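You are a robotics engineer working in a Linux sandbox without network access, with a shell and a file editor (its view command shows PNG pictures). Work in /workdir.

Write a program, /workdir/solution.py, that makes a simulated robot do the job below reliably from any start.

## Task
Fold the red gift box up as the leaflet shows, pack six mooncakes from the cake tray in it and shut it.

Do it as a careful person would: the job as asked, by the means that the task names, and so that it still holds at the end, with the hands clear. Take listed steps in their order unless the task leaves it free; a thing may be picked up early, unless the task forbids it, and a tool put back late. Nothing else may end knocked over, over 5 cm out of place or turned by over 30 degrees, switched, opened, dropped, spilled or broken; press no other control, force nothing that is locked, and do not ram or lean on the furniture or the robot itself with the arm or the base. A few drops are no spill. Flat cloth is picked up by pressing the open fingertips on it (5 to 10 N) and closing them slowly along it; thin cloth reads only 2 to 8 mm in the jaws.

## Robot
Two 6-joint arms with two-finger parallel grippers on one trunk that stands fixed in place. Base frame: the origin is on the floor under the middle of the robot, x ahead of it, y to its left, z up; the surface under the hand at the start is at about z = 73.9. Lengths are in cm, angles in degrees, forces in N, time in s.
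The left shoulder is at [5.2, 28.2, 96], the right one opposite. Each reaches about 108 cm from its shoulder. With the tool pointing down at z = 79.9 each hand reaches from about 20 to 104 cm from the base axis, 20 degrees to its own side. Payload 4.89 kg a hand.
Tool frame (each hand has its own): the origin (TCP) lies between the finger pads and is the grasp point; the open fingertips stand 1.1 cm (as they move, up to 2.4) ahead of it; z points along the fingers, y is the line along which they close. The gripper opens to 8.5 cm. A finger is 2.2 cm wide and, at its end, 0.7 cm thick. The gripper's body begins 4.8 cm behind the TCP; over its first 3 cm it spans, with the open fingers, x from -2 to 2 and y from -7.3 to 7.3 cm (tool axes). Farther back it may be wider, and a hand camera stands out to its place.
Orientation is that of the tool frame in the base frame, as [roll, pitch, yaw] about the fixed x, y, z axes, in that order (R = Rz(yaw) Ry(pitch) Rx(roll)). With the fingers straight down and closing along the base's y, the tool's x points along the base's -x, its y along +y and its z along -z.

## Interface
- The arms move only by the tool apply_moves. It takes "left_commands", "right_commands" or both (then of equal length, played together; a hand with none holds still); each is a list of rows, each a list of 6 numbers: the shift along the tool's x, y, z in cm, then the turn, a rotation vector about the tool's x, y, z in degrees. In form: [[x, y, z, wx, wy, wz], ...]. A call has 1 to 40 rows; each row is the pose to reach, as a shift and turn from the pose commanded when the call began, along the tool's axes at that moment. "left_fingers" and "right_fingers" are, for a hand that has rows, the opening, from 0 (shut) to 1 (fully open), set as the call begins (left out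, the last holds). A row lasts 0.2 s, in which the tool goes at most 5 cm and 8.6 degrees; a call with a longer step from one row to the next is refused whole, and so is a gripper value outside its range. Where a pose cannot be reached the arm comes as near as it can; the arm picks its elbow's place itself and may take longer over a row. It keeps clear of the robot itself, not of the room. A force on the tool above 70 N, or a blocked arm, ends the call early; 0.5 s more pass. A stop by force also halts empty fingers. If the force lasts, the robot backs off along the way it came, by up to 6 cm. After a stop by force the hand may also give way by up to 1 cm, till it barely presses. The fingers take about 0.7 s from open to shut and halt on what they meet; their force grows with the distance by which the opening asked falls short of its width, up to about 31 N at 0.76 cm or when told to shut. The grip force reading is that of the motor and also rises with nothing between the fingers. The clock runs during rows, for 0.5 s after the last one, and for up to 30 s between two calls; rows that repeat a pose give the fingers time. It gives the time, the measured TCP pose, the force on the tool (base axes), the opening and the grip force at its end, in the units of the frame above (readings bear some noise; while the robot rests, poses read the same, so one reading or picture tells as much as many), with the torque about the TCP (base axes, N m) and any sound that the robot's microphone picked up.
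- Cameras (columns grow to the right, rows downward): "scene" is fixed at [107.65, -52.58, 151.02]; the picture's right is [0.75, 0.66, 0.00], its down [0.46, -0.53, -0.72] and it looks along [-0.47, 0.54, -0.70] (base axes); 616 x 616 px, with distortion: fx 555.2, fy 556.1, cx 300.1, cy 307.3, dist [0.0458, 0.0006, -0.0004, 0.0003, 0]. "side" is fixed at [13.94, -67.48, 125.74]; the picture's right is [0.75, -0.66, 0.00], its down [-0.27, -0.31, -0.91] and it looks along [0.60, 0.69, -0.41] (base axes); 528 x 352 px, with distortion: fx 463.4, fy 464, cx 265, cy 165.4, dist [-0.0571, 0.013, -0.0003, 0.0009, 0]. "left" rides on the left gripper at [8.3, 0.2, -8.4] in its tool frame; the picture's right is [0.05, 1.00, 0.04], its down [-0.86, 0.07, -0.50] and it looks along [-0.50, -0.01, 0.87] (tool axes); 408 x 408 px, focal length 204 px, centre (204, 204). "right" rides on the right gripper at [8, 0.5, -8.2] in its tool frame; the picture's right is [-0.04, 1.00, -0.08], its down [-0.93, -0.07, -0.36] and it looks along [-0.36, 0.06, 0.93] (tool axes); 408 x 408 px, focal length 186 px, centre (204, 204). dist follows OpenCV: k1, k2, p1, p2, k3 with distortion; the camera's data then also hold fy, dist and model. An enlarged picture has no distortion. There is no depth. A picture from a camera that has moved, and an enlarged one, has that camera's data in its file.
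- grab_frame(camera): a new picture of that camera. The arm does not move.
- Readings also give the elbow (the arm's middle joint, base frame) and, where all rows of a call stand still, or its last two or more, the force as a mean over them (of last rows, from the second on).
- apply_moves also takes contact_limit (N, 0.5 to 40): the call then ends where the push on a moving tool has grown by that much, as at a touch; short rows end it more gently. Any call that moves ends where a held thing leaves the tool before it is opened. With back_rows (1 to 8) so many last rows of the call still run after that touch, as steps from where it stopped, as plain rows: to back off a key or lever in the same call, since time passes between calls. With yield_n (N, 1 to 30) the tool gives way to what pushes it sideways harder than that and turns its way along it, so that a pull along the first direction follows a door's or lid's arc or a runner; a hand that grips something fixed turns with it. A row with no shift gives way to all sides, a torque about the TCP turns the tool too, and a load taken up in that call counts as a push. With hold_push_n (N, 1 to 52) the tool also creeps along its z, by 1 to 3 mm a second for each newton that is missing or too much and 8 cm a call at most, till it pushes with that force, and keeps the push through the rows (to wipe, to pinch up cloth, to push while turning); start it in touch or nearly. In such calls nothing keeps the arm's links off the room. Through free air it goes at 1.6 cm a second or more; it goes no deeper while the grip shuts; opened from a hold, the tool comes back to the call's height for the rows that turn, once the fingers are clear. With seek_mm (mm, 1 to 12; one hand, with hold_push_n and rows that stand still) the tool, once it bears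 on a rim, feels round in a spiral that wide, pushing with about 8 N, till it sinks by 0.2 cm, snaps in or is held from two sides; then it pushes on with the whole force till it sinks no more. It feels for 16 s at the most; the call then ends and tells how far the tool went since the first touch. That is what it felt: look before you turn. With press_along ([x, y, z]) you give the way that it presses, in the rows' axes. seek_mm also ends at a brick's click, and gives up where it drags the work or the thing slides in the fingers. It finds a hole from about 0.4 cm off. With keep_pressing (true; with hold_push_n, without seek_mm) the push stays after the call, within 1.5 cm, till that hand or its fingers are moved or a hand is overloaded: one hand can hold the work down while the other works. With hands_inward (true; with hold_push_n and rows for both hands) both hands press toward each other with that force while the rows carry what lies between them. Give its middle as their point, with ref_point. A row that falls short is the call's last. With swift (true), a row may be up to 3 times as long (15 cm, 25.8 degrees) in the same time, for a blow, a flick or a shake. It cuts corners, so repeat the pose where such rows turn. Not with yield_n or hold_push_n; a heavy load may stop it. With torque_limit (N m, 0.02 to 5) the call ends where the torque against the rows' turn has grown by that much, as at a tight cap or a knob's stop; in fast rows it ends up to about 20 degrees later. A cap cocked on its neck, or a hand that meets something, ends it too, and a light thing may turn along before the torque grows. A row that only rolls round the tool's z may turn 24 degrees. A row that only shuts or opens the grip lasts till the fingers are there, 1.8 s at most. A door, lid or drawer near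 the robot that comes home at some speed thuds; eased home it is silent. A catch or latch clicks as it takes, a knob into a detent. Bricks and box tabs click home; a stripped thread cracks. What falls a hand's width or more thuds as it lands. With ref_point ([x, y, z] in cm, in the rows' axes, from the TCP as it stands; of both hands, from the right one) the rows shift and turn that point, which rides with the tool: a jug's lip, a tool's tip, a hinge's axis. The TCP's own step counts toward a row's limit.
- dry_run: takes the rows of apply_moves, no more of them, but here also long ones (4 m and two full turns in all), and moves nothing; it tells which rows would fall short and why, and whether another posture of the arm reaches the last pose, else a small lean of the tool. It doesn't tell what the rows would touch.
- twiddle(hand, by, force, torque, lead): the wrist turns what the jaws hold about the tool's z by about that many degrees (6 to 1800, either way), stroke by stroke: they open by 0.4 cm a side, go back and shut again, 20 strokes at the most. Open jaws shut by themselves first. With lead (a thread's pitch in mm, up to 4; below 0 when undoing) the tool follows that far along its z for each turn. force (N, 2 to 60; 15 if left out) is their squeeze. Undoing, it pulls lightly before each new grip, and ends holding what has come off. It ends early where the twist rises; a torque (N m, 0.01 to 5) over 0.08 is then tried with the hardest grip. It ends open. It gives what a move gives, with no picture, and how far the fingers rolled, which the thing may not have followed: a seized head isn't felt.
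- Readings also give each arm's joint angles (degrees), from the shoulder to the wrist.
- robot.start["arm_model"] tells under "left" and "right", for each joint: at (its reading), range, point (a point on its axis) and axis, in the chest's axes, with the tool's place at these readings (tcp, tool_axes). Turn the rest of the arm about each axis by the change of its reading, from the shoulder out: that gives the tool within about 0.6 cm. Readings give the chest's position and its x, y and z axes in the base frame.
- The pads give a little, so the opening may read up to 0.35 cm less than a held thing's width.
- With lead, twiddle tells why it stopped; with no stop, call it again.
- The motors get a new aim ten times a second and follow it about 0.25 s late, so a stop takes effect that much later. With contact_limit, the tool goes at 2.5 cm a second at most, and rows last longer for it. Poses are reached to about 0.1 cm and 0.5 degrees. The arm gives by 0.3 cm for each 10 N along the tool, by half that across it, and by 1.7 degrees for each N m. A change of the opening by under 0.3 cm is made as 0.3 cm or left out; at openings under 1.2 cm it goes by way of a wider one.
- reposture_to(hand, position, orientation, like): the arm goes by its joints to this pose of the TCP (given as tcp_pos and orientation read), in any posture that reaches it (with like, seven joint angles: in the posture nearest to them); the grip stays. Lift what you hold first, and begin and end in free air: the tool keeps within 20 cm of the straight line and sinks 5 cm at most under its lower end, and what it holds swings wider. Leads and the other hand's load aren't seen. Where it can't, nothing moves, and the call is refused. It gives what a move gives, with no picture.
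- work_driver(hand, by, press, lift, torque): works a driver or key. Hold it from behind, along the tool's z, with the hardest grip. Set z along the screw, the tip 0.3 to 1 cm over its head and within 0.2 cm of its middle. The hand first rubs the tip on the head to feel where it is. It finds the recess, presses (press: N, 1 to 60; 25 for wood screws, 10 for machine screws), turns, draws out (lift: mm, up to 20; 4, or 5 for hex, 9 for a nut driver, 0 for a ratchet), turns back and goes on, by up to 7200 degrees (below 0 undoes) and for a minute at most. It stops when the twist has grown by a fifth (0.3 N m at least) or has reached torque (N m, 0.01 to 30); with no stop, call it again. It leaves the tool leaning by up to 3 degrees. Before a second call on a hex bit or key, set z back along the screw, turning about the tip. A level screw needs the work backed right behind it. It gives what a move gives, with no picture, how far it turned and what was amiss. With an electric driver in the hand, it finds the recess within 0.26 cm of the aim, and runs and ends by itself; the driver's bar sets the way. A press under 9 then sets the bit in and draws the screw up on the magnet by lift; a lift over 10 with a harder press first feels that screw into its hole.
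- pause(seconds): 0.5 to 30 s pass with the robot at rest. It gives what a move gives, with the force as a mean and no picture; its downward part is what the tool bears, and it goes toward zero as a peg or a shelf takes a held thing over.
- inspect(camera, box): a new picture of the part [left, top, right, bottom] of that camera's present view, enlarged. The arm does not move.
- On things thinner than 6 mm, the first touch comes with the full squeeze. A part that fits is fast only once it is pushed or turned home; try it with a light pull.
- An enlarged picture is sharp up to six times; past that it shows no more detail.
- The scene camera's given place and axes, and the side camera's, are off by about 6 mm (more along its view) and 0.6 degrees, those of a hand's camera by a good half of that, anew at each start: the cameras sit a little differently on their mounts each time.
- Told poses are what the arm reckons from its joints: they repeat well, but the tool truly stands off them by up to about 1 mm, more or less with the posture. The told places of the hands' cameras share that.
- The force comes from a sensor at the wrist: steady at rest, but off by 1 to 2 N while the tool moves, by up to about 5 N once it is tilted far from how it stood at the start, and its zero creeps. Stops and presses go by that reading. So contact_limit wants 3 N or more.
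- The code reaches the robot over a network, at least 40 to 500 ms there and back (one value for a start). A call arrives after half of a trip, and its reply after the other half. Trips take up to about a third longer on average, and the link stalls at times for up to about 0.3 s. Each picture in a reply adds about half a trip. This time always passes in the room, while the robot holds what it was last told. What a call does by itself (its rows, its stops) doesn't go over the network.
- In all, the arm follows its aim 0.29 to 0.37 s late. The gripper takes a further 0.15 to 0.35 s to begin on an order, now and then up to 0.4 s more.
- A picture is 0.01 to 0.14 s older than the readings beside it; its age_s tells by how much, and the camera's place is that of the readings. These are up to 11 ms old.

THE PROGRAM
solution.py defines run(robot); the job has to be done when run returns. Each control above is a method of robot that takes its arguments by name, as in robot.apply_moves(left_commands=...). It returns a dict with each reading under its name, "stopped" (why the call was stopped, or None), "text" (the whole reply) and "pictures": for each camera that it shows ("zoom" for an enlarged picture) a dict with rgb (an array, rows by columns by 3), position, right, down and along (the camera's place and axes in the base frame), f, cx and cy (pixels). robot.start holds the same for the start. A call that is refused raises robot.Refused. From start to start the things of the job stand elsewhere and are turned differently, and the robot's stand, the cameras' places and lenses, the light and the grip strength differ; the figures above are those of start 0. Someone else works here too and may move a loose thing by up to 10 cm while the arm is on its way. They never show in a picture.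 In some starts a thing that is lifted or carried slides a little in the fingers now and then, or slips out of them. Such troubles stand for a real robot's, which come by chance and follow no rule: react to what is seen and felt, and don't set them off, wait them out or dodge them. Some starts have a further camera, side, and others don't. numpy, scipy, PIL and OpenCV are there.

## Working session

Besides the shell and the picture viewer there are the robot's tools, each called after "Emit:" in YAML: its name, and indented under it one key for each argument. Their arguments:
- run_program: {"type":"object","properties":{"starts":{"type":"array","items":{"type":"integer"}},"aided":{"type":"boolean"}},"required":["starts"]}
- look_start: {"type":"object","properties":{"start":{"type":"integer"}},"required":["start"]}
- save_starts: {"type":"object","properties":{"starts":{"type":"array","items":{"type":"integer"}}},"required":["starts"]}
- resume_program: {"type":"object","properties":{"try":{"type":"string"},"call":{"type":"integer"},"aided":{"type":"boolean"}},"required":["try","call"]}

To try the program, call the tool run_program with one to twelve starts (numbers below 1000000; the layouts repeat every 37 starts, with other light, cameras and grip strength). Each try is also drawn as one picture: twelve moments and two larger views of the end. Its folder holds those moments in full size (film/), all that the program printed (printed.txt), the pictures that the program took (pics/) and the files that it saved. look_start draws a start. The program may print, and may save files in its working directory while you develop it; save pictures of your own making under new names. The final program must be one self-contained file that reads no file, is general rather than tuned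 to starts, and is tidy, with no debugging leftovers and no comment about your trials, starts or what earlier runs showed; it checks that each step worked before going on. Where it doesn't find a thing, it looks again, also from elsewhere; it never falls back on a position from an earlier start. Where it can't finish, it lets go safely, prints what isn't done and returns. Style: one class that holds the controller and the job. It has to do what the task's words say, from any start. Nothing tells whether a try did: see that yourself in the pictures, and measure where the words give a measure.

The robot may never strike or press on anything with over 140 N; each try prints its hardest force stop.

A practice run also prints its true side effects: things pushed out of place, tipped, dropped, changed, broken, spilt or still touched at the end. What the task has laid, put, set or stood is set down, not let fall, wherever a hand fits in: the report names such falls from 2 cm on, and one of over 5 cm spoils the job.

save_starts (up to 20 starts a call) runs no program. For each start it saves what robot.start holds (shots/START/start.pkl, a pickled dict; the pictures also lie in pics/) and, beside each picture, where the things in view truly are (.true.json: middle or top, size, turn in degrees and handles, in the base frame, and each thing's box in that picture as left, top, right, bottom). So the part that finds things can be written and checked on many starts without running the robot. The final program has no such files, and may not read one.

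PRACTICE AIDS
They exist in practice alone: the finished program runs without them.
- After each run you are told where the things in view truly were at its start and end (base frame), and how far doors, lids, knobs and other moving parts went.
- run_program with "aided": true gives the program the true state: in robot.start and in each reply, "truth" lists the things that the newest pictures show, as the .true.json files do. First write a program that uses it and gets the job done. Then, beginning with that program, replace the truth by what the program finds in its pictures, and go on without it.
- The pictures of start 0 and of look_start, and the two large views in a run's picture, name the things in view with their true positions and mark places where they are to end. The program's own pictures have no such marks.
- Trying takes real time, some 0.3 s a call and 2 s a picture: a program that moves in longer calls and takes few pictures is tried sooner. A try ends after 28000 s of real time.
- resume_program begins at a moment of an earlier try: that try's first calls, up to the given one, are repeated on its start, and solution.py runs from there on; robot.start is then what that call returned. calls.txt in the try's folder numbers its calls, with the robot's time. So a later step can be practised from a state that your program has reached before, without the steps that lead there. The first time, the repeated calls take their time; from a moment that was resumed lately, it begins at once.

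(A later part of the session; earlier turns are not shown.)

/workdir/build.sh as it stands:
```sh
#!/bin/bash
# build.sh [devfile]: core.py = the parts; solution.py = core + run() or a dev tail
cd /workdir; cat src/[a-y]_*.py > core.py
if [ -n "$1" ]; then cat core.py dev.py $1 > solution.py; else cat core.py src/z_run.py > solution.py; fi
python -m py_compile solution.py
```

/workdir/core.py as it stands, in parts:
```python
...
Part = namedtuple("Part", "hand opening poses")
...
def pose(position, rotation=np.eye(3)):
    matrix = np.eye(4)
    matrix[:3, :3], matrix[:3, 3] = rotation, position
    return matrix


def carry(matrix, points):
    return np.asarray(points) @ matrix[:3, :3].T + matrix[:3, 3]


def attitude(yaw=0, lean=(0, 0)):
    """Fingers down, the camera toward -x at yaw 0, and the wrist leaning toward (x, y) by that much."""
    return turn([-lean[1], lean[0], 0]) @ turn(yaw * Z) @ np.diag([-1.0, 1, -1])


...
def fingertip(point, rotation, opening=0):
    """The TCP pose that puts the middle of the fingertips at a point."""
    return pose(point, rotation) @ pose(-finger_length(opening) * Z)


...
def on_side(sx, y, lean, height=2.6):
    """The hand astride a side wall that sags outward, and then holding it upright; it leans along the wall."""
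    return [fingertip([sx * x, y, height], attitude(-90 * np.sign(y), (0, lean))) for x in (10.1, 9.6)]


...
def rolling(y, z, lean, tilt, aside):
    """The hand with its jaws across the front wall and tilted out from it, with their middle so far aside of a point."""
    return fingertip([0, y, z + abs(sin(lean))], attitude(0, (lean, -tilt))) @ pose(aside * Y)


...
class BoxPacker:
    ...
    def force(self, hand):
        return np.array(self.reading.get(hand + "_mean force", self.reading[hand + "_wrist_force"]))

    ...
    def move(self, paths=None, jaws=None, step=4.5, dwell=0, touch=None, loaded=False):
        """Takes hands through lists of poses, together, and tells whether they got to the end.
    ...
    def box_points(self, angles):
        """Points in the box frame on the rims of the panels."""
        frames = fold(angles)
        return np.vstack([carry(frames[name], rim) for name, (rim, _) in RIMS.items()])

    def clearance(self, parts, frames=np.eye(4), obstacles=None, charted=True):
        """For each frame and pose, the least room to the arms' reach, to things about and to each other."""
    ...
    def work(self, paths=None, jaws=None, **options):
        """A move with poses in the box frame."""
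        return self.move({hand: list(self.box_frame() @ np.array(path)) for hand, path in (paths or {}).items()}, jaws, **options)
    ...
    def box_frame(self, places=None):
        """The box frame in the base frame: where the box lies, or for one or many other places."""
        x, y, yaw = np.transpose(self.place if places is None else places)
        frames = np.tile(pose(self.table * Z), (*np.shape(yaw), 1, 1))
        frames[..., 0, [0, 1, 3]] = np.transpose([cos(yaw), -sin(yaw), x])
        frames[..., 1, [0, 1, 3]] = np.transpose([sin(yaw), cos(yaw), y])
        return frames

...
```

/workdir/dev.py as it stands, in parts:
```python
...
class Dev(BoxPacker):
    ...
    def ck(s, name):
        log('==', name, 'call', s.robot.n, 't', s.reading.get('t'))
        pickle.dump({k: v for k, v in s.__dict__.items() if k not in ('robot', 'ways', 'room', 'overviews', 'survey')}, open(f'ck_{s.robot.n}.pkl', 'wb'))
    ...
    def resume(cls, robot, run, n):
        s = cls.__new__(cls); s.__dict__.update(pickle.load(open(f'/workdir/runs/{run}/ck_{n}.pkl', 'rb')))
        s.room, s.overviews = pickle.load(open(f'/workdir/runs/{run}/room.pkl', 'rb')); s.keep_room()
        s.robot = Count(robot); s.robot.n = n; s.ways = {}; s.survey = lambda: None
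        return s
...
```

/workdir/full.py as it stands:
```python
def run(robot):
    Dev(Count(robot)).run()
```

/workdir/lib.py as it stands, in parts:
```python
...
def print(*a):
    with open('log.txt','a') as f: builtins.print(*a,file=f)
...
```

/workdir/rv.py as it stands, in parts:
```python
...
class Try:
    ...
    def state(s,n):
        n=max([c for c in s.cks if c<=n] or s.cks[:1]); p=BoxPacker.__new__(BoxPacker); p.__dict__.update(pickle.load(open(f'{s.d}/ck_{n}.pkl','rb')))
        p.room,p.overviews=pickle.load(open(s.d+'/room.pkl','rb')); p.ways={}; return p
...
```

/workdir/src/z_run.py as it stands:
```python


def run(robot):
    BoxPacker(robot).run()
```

Emit:
resume_program:
  try: "030_start8"
  call: 137
  aided: true

```text
start 8: the program ran to its end; ended at 276 s after 31 calls; force stops 0; side effects: mc box inner is still touched; mc box right side is still touched; picture: runs/034_start8/film.png
truly, at the start (base frame, cm): red gift box middle [66.8, 36.0, 73.8], turned 38.0 degrees; mooncake middle [74.1, 3.1, 75.4], turned 17.0 degrees; red gift box inside top [66.8, 36.1, 73.9], turned 38.0 degrees; mooncake middle [70.8, -5.1, 75.4], turned 92.0 degrees; mooncake middle [66.9, 7.2, 75.4], turned 125.0 degrees; mooncake middle [77.7, -5.4, 75.4], turned 113.0 degrees; mooncake middle [73.2, 11.0, 75.4], turned -46.0 degrees; mooncake middle [67.9, 0.6, 75.4], turned 102.0 degrees; cake tray middle [71.6, 1.7, 74.2], turned -164.0 degrees; red gift box left back ear middle [51.2, 36.2, 73.8], turned to 0.0 degrees (shut 90.0, open 0.0); red gift box back wall middle [60.8, 43.8, 73.8], turned to -0.0 degrees (shut 90.0, open 0.0); red gift box left side middle [57.2, 28.5, 73.8], turned to 0.0 degrees (shut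 90.0, open 0.0); red gift box left lid wing middle [45.9, 44.6, 73.8], turned to 0.0 degrees (shut 90.0, open 0.0); red gift box lid middle [55.0, 51.2, 73.8], turned to -0.0 degrees (shut 90.0, open 0.0); red gift box left front ear middle [63.3, 20.7, 73.8], turned to -0.0 degrees (shut 90.0, open 0.0); red gift box front wall middle [72.9, 28.3, 73.8], turned to -0.0 degrees (shut 90.0, open 0.0)
truly, at the end (base frame, cm): red gift box middle [62.6, 35.9, 73.8], turned -1.0 degrees; mooncake middle [74.1, 3.1, 75.4], turned 17.0 degrees; red gift box inside top [62.6, 36.0, 73.9], turned -1.0 degrees; mooncake middle [70.8, -5.1, 75.4], turned 92.0 degrees; mooncake middle [66.9, 7.2, 75.4], turned 125.0 degrees; mooncake middle [77.7, -5.4, 75.4], turned 113.0 degrees; mooncake middle [73.2, 11.0, 75.4], turned -46.0 degrees; mooncake middle [67.9, 0.6, 75.4], turned 102.0 degrees; red gift box inner wall middle [62.5, 30.2, 77.1], turned to 109.1 degrees (shut 90.0, open 0.0); red gift box wall top middle [62.5, 28.8, 79.2], turned to 42.8 degrees (shut 90.0, open 0.0); red gift box front wall middle [62.4, 28.6, 76.4], turned to 88.7 degrees (shut 90.0, open 0.0); red gift box right side middle [72.2, 35.7, 76.4], turned to 89.9 degrees (shut 90.0, open 0.0); red gift box right back ear middle [69.6, 42.6, 76.4], turned to 92.5 degrees (shut 90.0, open 0.0); red gift box right front ear middle [69.1, 28.8, 76.4], turned to 89.7 degrees (shut 90.0, open 0.0); red gift box left front ear middle [55.7, 29.1, 76.5], turned to 89.5 degrees (shut 90.0, open 0.0); red gift box left side middle [52.9, 36.1, 76.4], turned to 88.1 degrees (shut 90.0, open 0.0)
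truly, parts that move: red gift box left back ear turns from 90 (shut) to 0 (open) degrees: 0 at the start, 0 to 92.7 on the way, 92.7 at the end; red gift box back wall turns from 90 (shut) to 0 (open) degrees: -0 at the start, -0 to -0 on the way, -0 at the end; red gift box left side turns from 90 (shut) to 0 (open) degrees: 0 at the start, 0 to 88.2 on the way, 88.1 at the end; red gift box left lid wing turns from 90 (shut) to 0 (open) degrees: 0 at the start, 0 to 0 on the way, 0 at the end; red gift box lid turns from 90 (shut) to 0 (open) degrees: -0 at the start, -0 to -0 on the way, -0 at the end; red gift box left front ear turns from 90 (shut) to 0 (open) degrees: -0 at the start, -0 to 93.6 on the way, 89.5 at the end; red gift box front wall turns from 90 (shut) to 0 (open) degrees: -0 at the start, -0 to 90.5 on the way, 88.7 at the end; red gift box inner wall turns from 90 (shut) to 0 (open) degrees: 1.5 at the start, 1.5 to 127.2 on the way, 109.1 at the end
```

```bash
cd /workdir && cat runs/034_start8/log.txt | cut -c1-170 | tail -16
```

```text
   STOP 149 stopped in row 3 (right hand): the held thing left the tool; the commanded pose is now the measured one
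pinched fw=90 wt=53 iw=126 ns=88 fs=90 nfe=90 ffe=90 [0. 0. 0.] 0.59 37.5 
== pinched call 152 t 260.4
drag 1.4 fw=90 wt=54 iw=126 ns=88 fs=90 nfe=90 ffe=90 [-1. -1.  5.] 0.59 36.8 
drag 1.1 fw=90 wt=54 iw=126 ns=88 fs=90 nfe=90 ffe=90 [-2. -2. 10.] 0.59 36.2 
drag 0.8 fw=90 wt=54 iw=125 ns=88 fs=90 nfe=90 ffe=90 [-4. -4. 16.] 0.59 36.8 
drag 0.5 fw=90 wt=55 iw=125 ns=88 fs=90 nfe=90 ffe=90 [-5. -5. 21.] 0.59 36.7 
   OFF 161 run right [1.5 0.4] [-3.06 -3.01 25.68]
drag 0.2 fw=90 wt=55 iw=125 ns=88 fs=90 nfe=90 ffe=90 [-3. -3. 26.] 0.59 37.0 
== dragged call 162 t 268.7
   OFF 163 run right [1.5 0.5] [-0.01  1.1   0.77]
open 1 fw=90 wt=51 iw=124 ns=88 fs=90 nfe=90 ffe=90 [-0.  1.  1.] 0.99 0.5 
   OFF 165 run right [1.5 0.5] [0.03 1.2  0.72]
open 2 fw=90 wt=47 iw=120 ns=88 fs=90 nfe=90 ffe=90 [0. 1. 1.] 2.05 0.5 
   OFF 167 run right [1.5 0.5] [-0.13  0.82  0.79]
open 4 fw=89 wt=43 iw=109 ns=88 fs=90 nfe=90 ffe=90 [-0.  1.  1.] 4.03 0.1 
```

```bash
cd /workdir && ./build.sh full.py && cat > /tmp/c1.py <<'EOF'
import sys; sys.path.insert(0,'/workdir')
from rv import *
t=Try('030_start8'); p=t.state(137)
for place in ([65,10,0],[62,30,0],[65,0,35],[65,10,-35]):
  F=p.box_frame(place); print(place)
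  for xr in (2,3,4,5):
    R=[pose(xr*X)@rolling(y,z,0,tilt,-2.1) for y,z,tilt in ((-19,5.5,35),(-7.2,8.5,35),(-4.7,.6,0))]
    a=p.clearance([Part('right',4.2,R),Part('left',3.4,on_side(-1,3,20))],F,charted=False).min()
    Rp=[pose(xr*X)@rolling(-7.3,.6,0,0,.35)]
    print('  ',xr,round(a,1),[(yaw,lean,round(float(p.clearance([Part('right',.7,Rp),Part('left',0,[fingertip([-8,-6.85,z],attitude(yaw,lean)) for z in (5.3,8)])],F,charted=False).min()),1)) for yaw in (0,-90) for lean in ((0,0),(-10,0),(-20,0),(-30,0))])
EOF
python /tmp/c1.py | sed 's/, /,/g'
```

```text
[65,10,0]
   2 7.0 [(0,(0,0),-4.7),(0,(-10,0),-3.1),(0,(-20,0),-2.3),(0,(-30,0),-1.5),(-90,(0,0),-4.7),(-90,(-10,0),-3.4),(-90,(-20,0),-2.6),(-90,(-30,0),-2.5)]
   3 7.2 [(0,(0,0),-4.5),(0,(-10,0),-2.8),(0,(-20,0),-1.3),(0,(-30,0),-0.5),(-90,(0,0),-4.5),(-90,(-10,0),-2.8),(-90,(-20,0),-2.7),(-90,(-30,0),-1.7)]
   4 7.5 [(0,(0,0),-4.0),(0,(-10,0),-2.4),(0,(-20,0),-0.4),(0,(-30,0),0.5),(-90,(0,0),-4.0),(-90,(-10,0),-3.1),(-90,(-20,0),-2.1),(-90,(-30,0),-0.8)]
   5 7.9 [(0,(0,0),-3.6),(0,(-10,0),-1.9),(0,(-20,0),-0.2),(0,(-30,0),1.0),(-90,(0,0),-3.6),(-90,(-10,0),-2.6),(-90,(-20,0),-1.2),(-90,(-30,0),0.1)]
[62,30,0]
   2 4.3 [(0,(0,0),-3.8),(0,(-10,0),-3.0),(0,(-20,0),-2.3),(0,(-30,0),-1.5),(-90,(0,0),-4.1),(-90,(-10,0),-3.4),(-90,(-20,0),-2.6),(-90,(-30,0),-2.5)]
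   3 3.6 [(0,(0,0),-2.9),(0,(-10,0),-2.1),(0,(-20,0),-1.3),(0,(-30,0),-0.5),(-90,(0,0),-3.7),(-90,(-10,0),-2.6),(-90,(-20,0),-2.7),(-90,(-30,0),-1.7)]
   4 3.0 [(0,(0,0),-1.9),(0,(-10,0),-1.1),(0,(-20,0),-0.3),(0,(-30,0),0.5),(-90,(0,0),-2.9),(-90,(-10,0),-3.1),(-90,(-20,0),-2.1),(-90,(-30,0),-0.8)]
   5 2.3 [(0,(0,0),-1.3),(0,(-10,0),-0.1),(0,(-20,0),0.7),(0,(-30,0),1.5),(-90,(0,0),-3.2),(-90,(-10,0),-2.6),(-90,(-20,0),-1.2),(-90,(-30,0),0.1)]
[65,0,35]
   2 4.4 [(0,(0,0),-6.8),(0,(-10,0),-5.8),(0,(-20,0),-3.8),(0,(-30,0),-1.9),(-90,(0,0),-6.8),(-90,(-10,0),-5.8),(-90,(-20,0),-3.8),(-90,(-30,0),-2.5)]
   3 4.4 [(0,(0,0),-6.5),(0,(-10,0),-5.4),(0,(-20,0),-3.1),(0,(-30,0),-1.7),(-90,(0,0),-6.5),(-90,(-10,0),-5.4),(-90,(-20,0),-3.1),(-90,(-30,0),-1.7)]
   4 4.5 [(0,(0,0),-6.1),(0,(-10,0),-4.8),(0,(-20,0),-2.4),(0,(-30,0),-1.8),(-90,(0,0),-6.1),(-90,(-10,0),-4.8),(-90,(-20,0),-2.4),(-90,(-30,0),-1.8)]
   5 4.6 [(0,(0,0),-6.1),(0,(-10,0),-4.2),(0,(-20,0),-2.2),(0,(-30,0),-1.9),(-90,(0,0),-6.1),(-90,(-10,0),-4.2),(-90,(-20,0),-1.7),(-90,(-30,0),-1.9)]
[65,10,-35]
   2 7.0 [(0,(0,0),-3.8),(0,(-10,0),-3.0),(0,(-20,0),-2.3),(0,(-30,0),-1.5),(-90,(0,0),-4.1),(-90,(-10,0),-3.4),(-90,(-20,0),-2.6),(-90,(-30,0),-2.5)]
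   3 7.2 [(0,(0,0),-2.9),(0,(-10,0),-2.1),(0,(-20,0),-1.3),(0,(-30,0),-0.5),(-90,(0,0),-3.7),(-90,(-10,0),-2.6),(-90,(-20,0),-2.7),(-90,(-30,0),-1.7)]
   4 7.5 [(0,(0,0),-1.9),(0,(-10,0),-1.1),(0,(-20,0),-0.3),(0,(-30,0),0.5),(-90,(0,0),-2.9),(-90,(-10,0),-3.1),(-90,(-20,0),-2.1),(-90,(-30,0),-0.8)]
   5 7.9 [(0,(0,0),-0.9),(0,(-10,0),-0.1),(0,(-20,0),0.7),(0,(-30,0),1.5),(-90,(0,0),-3.2),(-90,(-10,0),-2.6),(-90,(-20,0),-1.2),(-90,(-30,0),0.1)]
```

```bash
cd /workdir && cat > /tmp/c1.py <<'EOF'
import sys; sys.path.insert(0,'/workdir')
from rv import *
t=Try('030_start8'); p=t.state(137)
F=p.box_frame(np.array([[60,10,0],[55,30,0],[60,0,35],[60,10,-35]])); out=[]
walls=p.box_points(p.angles|{'front wall':0})
walls=walls[walls[:,2]>1]
for xr,rl,xl,yaw,lx,ly in itertools.product((-5,-3,0,4),(0,-12,-20),(-8,8),(-135,-120,-90,-45,0),(-30,-15,0,10),(0,10,20,30)):
    if xr*xl>0 or (xl<0 and (rl or xr==0)): continue
    Rp=[pose(xr*X)@rolling(-7.3,.6,rl,0,.35)]
    c=p.clearance([Part('right',.7,Rp),Part('left',0,[fingertip([xl,-6.85,z],attitude(yaw,(lx,ly))) for z in (5.3,8)])],F,charted=False).min(1)
    out.append((ly,-round(c.min(),1),xr,rl,xl,yaw,lx,c.round(1)))
for ly in (0,10,20,30):
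    for o in sorted([o for o in out if o[0]==ly],key=lambda o:o[1])[:9]: print(*o)
EOF
python /tmp/c1.py
```

```text
0 -4.4 -5 -20 8 -135 10 [7.4 6.2 8.2 4.4]
0 -4.4 -5 -20 8 -120 10 [7.1 6.2 7.1 4.4]
0 -4.4 -5 -20 8 -90 10 [6.  6.  6.  4.4]
0 -4.4 -5 -20 8 -45 10 [6.3 6.2 6.3 4.4]
0 -4.4 -3 -20 8 -135 10 [5.7 4.5 6.4 4.4]
0 -4.4 -3 -20 8 -120 10 [5.2 4.5 5.2 4.4]
0 -4.4 -3 -20 8 -45 10 [4.7 4.5 4.7 4.4]
0 -4.0 -3 -20 8 -90 10 [4. 4. 4. 4.]
0 -2.4 -5 -12 8 -135 10 [3.8 2.4 6.3 2.6]
10 -6.6 -5 -20 8 -120 10 [7.5 6.7 7.5 6.6]
10 -6.6 -5 -20 8 -45 10 [7.3 6.7 7.3 6.6]
10 -6.1 -5 -20 8 -90 10 [6.1 6.1 6.1 6.1]
10 -5.0 -5 -20 8 -135 10 [8.1 6.7 8.4 5. ]
10 -4.9 -3 -20 8 -135 10 [6.5 5.  6.5 4.9]
10 -4.9 -3 -20 8 -120 10 [5.7 5.  5.7 4.9]
10 -4.9 -3 -20 8 -45 10 [5.8 5.  5.8 4.9]
10 -4.2 -3 -20 8 -90 10 [4.2 4.2 4.2 4.2]
10 -2.8 -5 -12 8 -135 10 [5.1 3.2 6.5 2.8]
20 -7.5 -5 -20 8 -120 10 [8.  7.7 8.  7.5]
20 -7.5 -5 -20 8 -45 10 [7.6 7.6 7.6 7.5]
20 -6.4 -5 -20 8 -90 10 [6.4 6.4 6.4 6.4]
20 -5.9 -3 -20 8 -120 10 [6.3 6.2 6.3 5.9]
20 -5.6 -3 -20 8 -45 10 [5.6 5.6 5.6 5.6]
20 -4.6 -3 -20 8 -90 10 [4.6 4.6 4.6 4.6]
20 -4.1 -5 -12 8 -120 10 [6.2 4.7 6.2 4.1]
20 -4.1 -5 -12 8 -90 10 [4.5 4.5 4.5 4.1]
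20 -4.1 -5 -12 8 -45 10 [5.5 4.7 5.5 4.1]
30 -7.7 -5 -20 8 -45 10 [7.7 7.7 7.7 7.7]
30 -6.9 -5 -20 8 -90 10 [6.9 6.9 6.9 6.9]
30 -6.2 -5 -20 8 -120 10 [8.6 8.6 8.6 6.2]
30 -6.2 -3 -20 8 -120 10 [7.1 7.1 7.1 6.2]
30 -6.0 -5 -12 8 -120 10 [7.  6.6 7.  6. ]
30 -5.7 -3 -20 8 -45 10 [5.7 5.7 5.7 5.7]
30 -5.6 -5 -12 8 -45 10 [5.6 5.6 5.6 5.6]
30 -5.1 -3 -20 8 -90 10 [5.1 5.1 5.1 5.1]
30 -5.0 -5 -12 8 -90 10 [5. 5. 5. 5.]
```

```bash
cd /workdir && cat > /tmp/c1.py <<'EOF'
import sys; sys.path.insert(0,'/workdir')
from rv import *
t=Try('030_start8'); p=t.state(137)
F=p.box_frame(np.array([[60,10,0],[55,30,0],[60,0,35],[60,10,-35]])); out=[]
walls=p.box_points(p.angles|{'front wall':0})
walls=walls[(walls[:,2]>1)&(abs(walls[:,0])>9)]
for xr,rl in ((-3,-20),(-4,-20),(-4,-25)):
  Rp=[pose(xr*X)@rolling(-7.3,.6,rl,0,.35)]
  print(xr,rl,p.clearance([Part('right',4,Rp)],F[0],carry(F[0],walls),charted=False))
  for lean in ((0,0),(0,10),(0,20),(-10,20),(-10,25)):
    c=p.clearance([Part('right',.7,Rp),Part('left',0,[fingertip([8,-6.85,z],attitude(-90,lean)) for z in (5.3,8)])],F,charted=False).min(1)
    print('  ',lean,c.round(1))
EOF
python /tmp/c1.py
cat > x1.py <<'EOF'
def run(robot):
    s = Dev.resume(robot, '034_start8', 152)
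    def tell(tag):
        f = (np.linalg.inv(s.box_frame())[:3, :3] @ s.force('left')).round(0); s.tell(f'{tag} L{f}', 'right')
    s.move(jaws={'right': 1.1}, dwell=2)
    s.work({'right': [pose(-4 * X) @ rolling(-7.3, 0.8, -20, 0, 0.4)]}, step=1); tell('shifted')
    s.move(jaws={'right': 0.75, 'left': 3.4}, dwell=3); tell('light')
    up = pose(6 * Z) @ on_side(1, 3, 20)[1]
    s.work({'left': [up]})
    s.work({'left': [fingertip([8, -6.85, z], attitude(-90, (0, 15))) for z in (8.5, 6.3)]}, {'left': 0}, dwell=2); tell('over'); s.ck('over')
    for z in np.arange(5.6, 4.0, -0.2):
        s.work({'left': [fingertip([8, -6.85, z], attitude(-90, (0, 15)))]}, dwell=2); tell(f'z {z:.1f}')
    s.move(jaws={'right': 0}, dwell=3); tell('shut')
    s.work({'left': [fingertip([8, -6.85, 8], attitude(-90, (0, 15)))]}, dwell=2); tell('up')
    s.move(jaws={'right': 3}, dwell=3); tell('open')
EOF
./build.sh x1.py
```

```text
-3 -20 [2.81]
   (0, 0) [ 1.3 -0.4  2.3 -0.2]
   (0, 10) [ 2.5  0.4  2.5 -0.1]
   (0, 20) [3.  2.1 3.  1.3]
   (-10, 20) [ 1.8 -0.9  1.8 -2.9]
   (-10, 25) [ 2.2  0.5  2.2 -1.6]
-4 -20 [2.16]
   (0, 0) [2.  0.4 3.3 0.6]
   (0, 10) [3.5 1.2 3.5 0.8]
   (0, 20) [3.9 2.8 3.9 2. ]
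   (-10, 20) [ 2.6 -0.5  2.6 -2.4]
   (-10, 25) [ 3.   0.9  3.  -1.1]
-4 -25 [1.71]
   (0, 0) [4.1 2.6 4.6 2.8]
   (0, 10) [4.8 3.2 4.8 3. ]
   (0, 20) [5.1 4.5 5.1 4. ]
   (-10, 20) [ 3.8  0.7  3.8 -0.7]
   (-10, 25) [4.1 1.9 4.1 0.4]
```

Emit:
resume_program:
  try: "034_start8"
  call: 152
  aided: true

```text
start 8: the program ran to its end; ended at 292 s after 31 calls; force stops 0; side effects: none; picture: runs/035_start8/film.png
truly, at the start (base frame, cm): red gift box middle [66.8, 36.0, 73.8], turned 38.0 degrees; mooncake middle [74.1, 3.1, 75.4], turned 17.0 degrees; red gift box inside top [66.8, 36.1, 73.9], turned 38.0 degrees; mooncake middle [70.8, -5.1, 75.4], turned 92.0 degrees; mooncake middle [66.9, 7.2, 75.4], turned 125.0 degrees; mooncake middle [77.7, -5.4, 75.4], turned 113.0 degrees; mooncake middle [73.2, 11.0, 75.4], turned -46.0 degrees; mooncake middle [67.9, 0.6, 75.4], turned 102.0 degrees; cake tray middle [71.6, 1.7, 74.2], turned -164.0 degrees; red gift box left back ear middle [51.2, 36.2, 73.8], turned to 0.0 degrees (shut 90.0, open 0.0); red gift box back wall middle [60.8, 43.8, 73.8], turned to -0.0 degrees (shut 90.0, open 0.0); red gift box left side middle [57.2, 28.5, 73.8], turned to 0.0 degrees (shut 90.0, open 0.0); red gift box left lid wing middle [45.9, 44.6, 73.8], turned to 0.0 degrees (shut 90.0, open 0.0); red gift box lid middle [55.0, 51.2, 73.8], turned to -0.0 degrees (shut 90.0, open 0.0); red gift box left front ear middle [63.3, 20.7, 73.8], turned to -0.0 degrees (shut 90.0, open 0.0); red gift box front wall middle [72.9, 28.3, 73.8], turned to -0.0 degrees (shut 90.0, open 0.0)
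truly, at the end (base frame, cm): red gift box middle [62.7, 36.0, 73.8], turned -1.0 degrees; mooncake middle [74.1, 3.1, 75.4], turned 17.0 degrees; red gift box inside top [62.7, 36.1, 73.9], turned -1.0 degrees; mooncake middle [70.8, -5.1, 75.4], turned 92.0 degrees; mooncake middle [66.9, 7.2, 75.4], turned 125.0 degrees; mooncake middle [77.7, -5.4, 75.4], turned 113.0 degrees; mooncake middle [73.2, 11.0, 75.4], turned -46.0 degrees; mooncake middle [67.9, 0.6, 75.4], turned 102.0 degrees; red gift box left front ear middle [55.8, 29.1, 76.4], turned to 89.6 degrees (shut 90.0, open 0.0); red gift box inner wall middle [62.5, 29.2, 76.4], turned to 88.6 degrees (shut 90.0, open 0.0); red gift box front wall middle [62.5, 28.7, 76.4], turned to 89.5 degrees (shut 90.0, open 0.0); red gift box wall top middle [62.5, 28.9, 79.0], turned to 90.6 degrees (shut 90.0, open 0.0); red gift box right front ear middle [69.2, 28.8, 76.4], turned to 89.6 degrees (shut 90.0, open 0.0); red gift box left side middle [53.1, 36.2, 76.4], turned to 89.4 degrees (shut 90.0, open 0.0); red gift box right side middle [72.3, 35.7, 76.4], turned to 89.4 degrees (shut 90.0, open 0.0); red gift box left back ear middle [56.0, 43.0, 76.4], turned to 92.7 degrees (shut 90.0, open 0.0)
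truly, parts that move: red gift box left back ear turns from 90 (shut) to 0 (open) degrees: 0 at the start, 0 to 92.7 on the way, 92.7 at the end; red gift box back wall turns from 90 (shut) to 0 (open) degrees: -0 at the start, -0 to -0 on the way, -0 at the end; red gift box left side turns from 90 (shut) to 0 (open) degrees: 0 at the start, 0 to 89.4 on the way, 89.4 at the end; red gift box left lid wing turns from 90 (shut) to 0 (open) degrees: 0 at the start, 0 to 0 on the way, 0 at the end; red gift box lid turns from 90 (shut) to 0 (open) degrees: -0 at the start, -0 to -0 on the way, -0 at the end; red gift box left front ear turns from 90 (shut) to 0 (open) degrees: -0 at the start, -0 to 93.6 on the way, 89.6 at the end; red gift box front wall turns from 90 (shut) to 0 (open) degrees: -0 at the start, -0 to 90.5 on the way, 89.5 at the end; red gift box inner wall turns from 90 (shut) to 0 (open) degrees: 1.5 at the start, 1.5 to 127.2 on the way, 88.6 at the end
```

```bash
cd /workdir && cat runs/035_start8/log.txt | cut -c1-170 | tail -26
```

```text
shifted L[-1. -2. -0.] fw=90 wt=46 iw=127 ns=88 fs=90 nfe=90 ffe=90 [ 0.  2. -0.] 1.12 0.5 
light L[-0. -0. -0.] fw=90 wt=53 iw=126 ns=88 fs=90 nfe=90 ffe=90 [-0.  1. -1.] 0.73 2.8 
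over L[ 0. -0. -0.] fw=90 wt=53 iw=125 ns=88 fs=90 nfe=90 ffe=90 [-1.  1. -1.] 0.73 2.3 
== over call 160 t 270.4
z 5.6 L[-0.  0.  1.] fw=90 wt=53 iw=125 ns=88 fs=90 nfe=90 ffe=90 [-0.  1. -1.] 0.73 2.1 
z 5.4 L[-1. -0.  5.] fw=90 wt=54 iw=125 ns=88 fs=90 nfe=90 ffe=90 [-0.  1. -1.] 0.73 1.5 
z 5.2 L[-2. -0.  9.] fw=90 wt=54 iw=124 ns=88 fs=90 nfe=90 ffe=90 [ 0.  0. -1.] 0.69 1.3 
z 5.0 L[-3.  0. 13.] fw=90 wt=60 iw=120 ns=88 fs=88 nfe=90 ffe=90 [ 0.  0. -1.] 0.69 0.8 
z 4.8 L[-3.  1. 14.] fw=90 wt=75 iw=105 ns=89 fs=89 nfe=90 ffe=90 [ 0.  0. -1.] 0.69 0.5 
   STOP 171 stopped in row 3 (right hand): the held thing left the tool; the commanded pose is now the measured one
    171 heard: click, click
z 4.6 L[-5.  0. 20.] fw=90 wt=89 iw=92 ns=89 fs=89 nfe=90 ffe=90 [-0.  1. -1.] 0.63 0.2 
z 4.4 L[-4.  1. 22.] fw=90 wt=89 iw=91 ns=89 fs=89 nfe=90 ffe=90 [-0.  1. -1.] 0.63 0.1 
z 4.2 L[-5.  1. 27.] fw=90 wt=91 iw=89 ns=89 fs=89 nfe=90 ffe=90 [-0.  0. -1.] 0.63 0.1 
shut L[-5.  1. 26.] fw=90 wt=92 iw=89 ns=89 fs=89 nfe=90 ffe=90 [ 0.  1. -0.] 0.63 36.5 
up L[-0.  0. -0.] fw=90 wt=92 iw=88 ns=89 fs=89 nfe=90 ffe=90 [-1.  0.  1.] 0.63 37.1 
open L[-0.  0. -1.] fw=90 wt=91 iw=89 ns=89 fs=89 nfe=90 ffe=90 [-1.  1. -0.] 3.0 0.0 
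```

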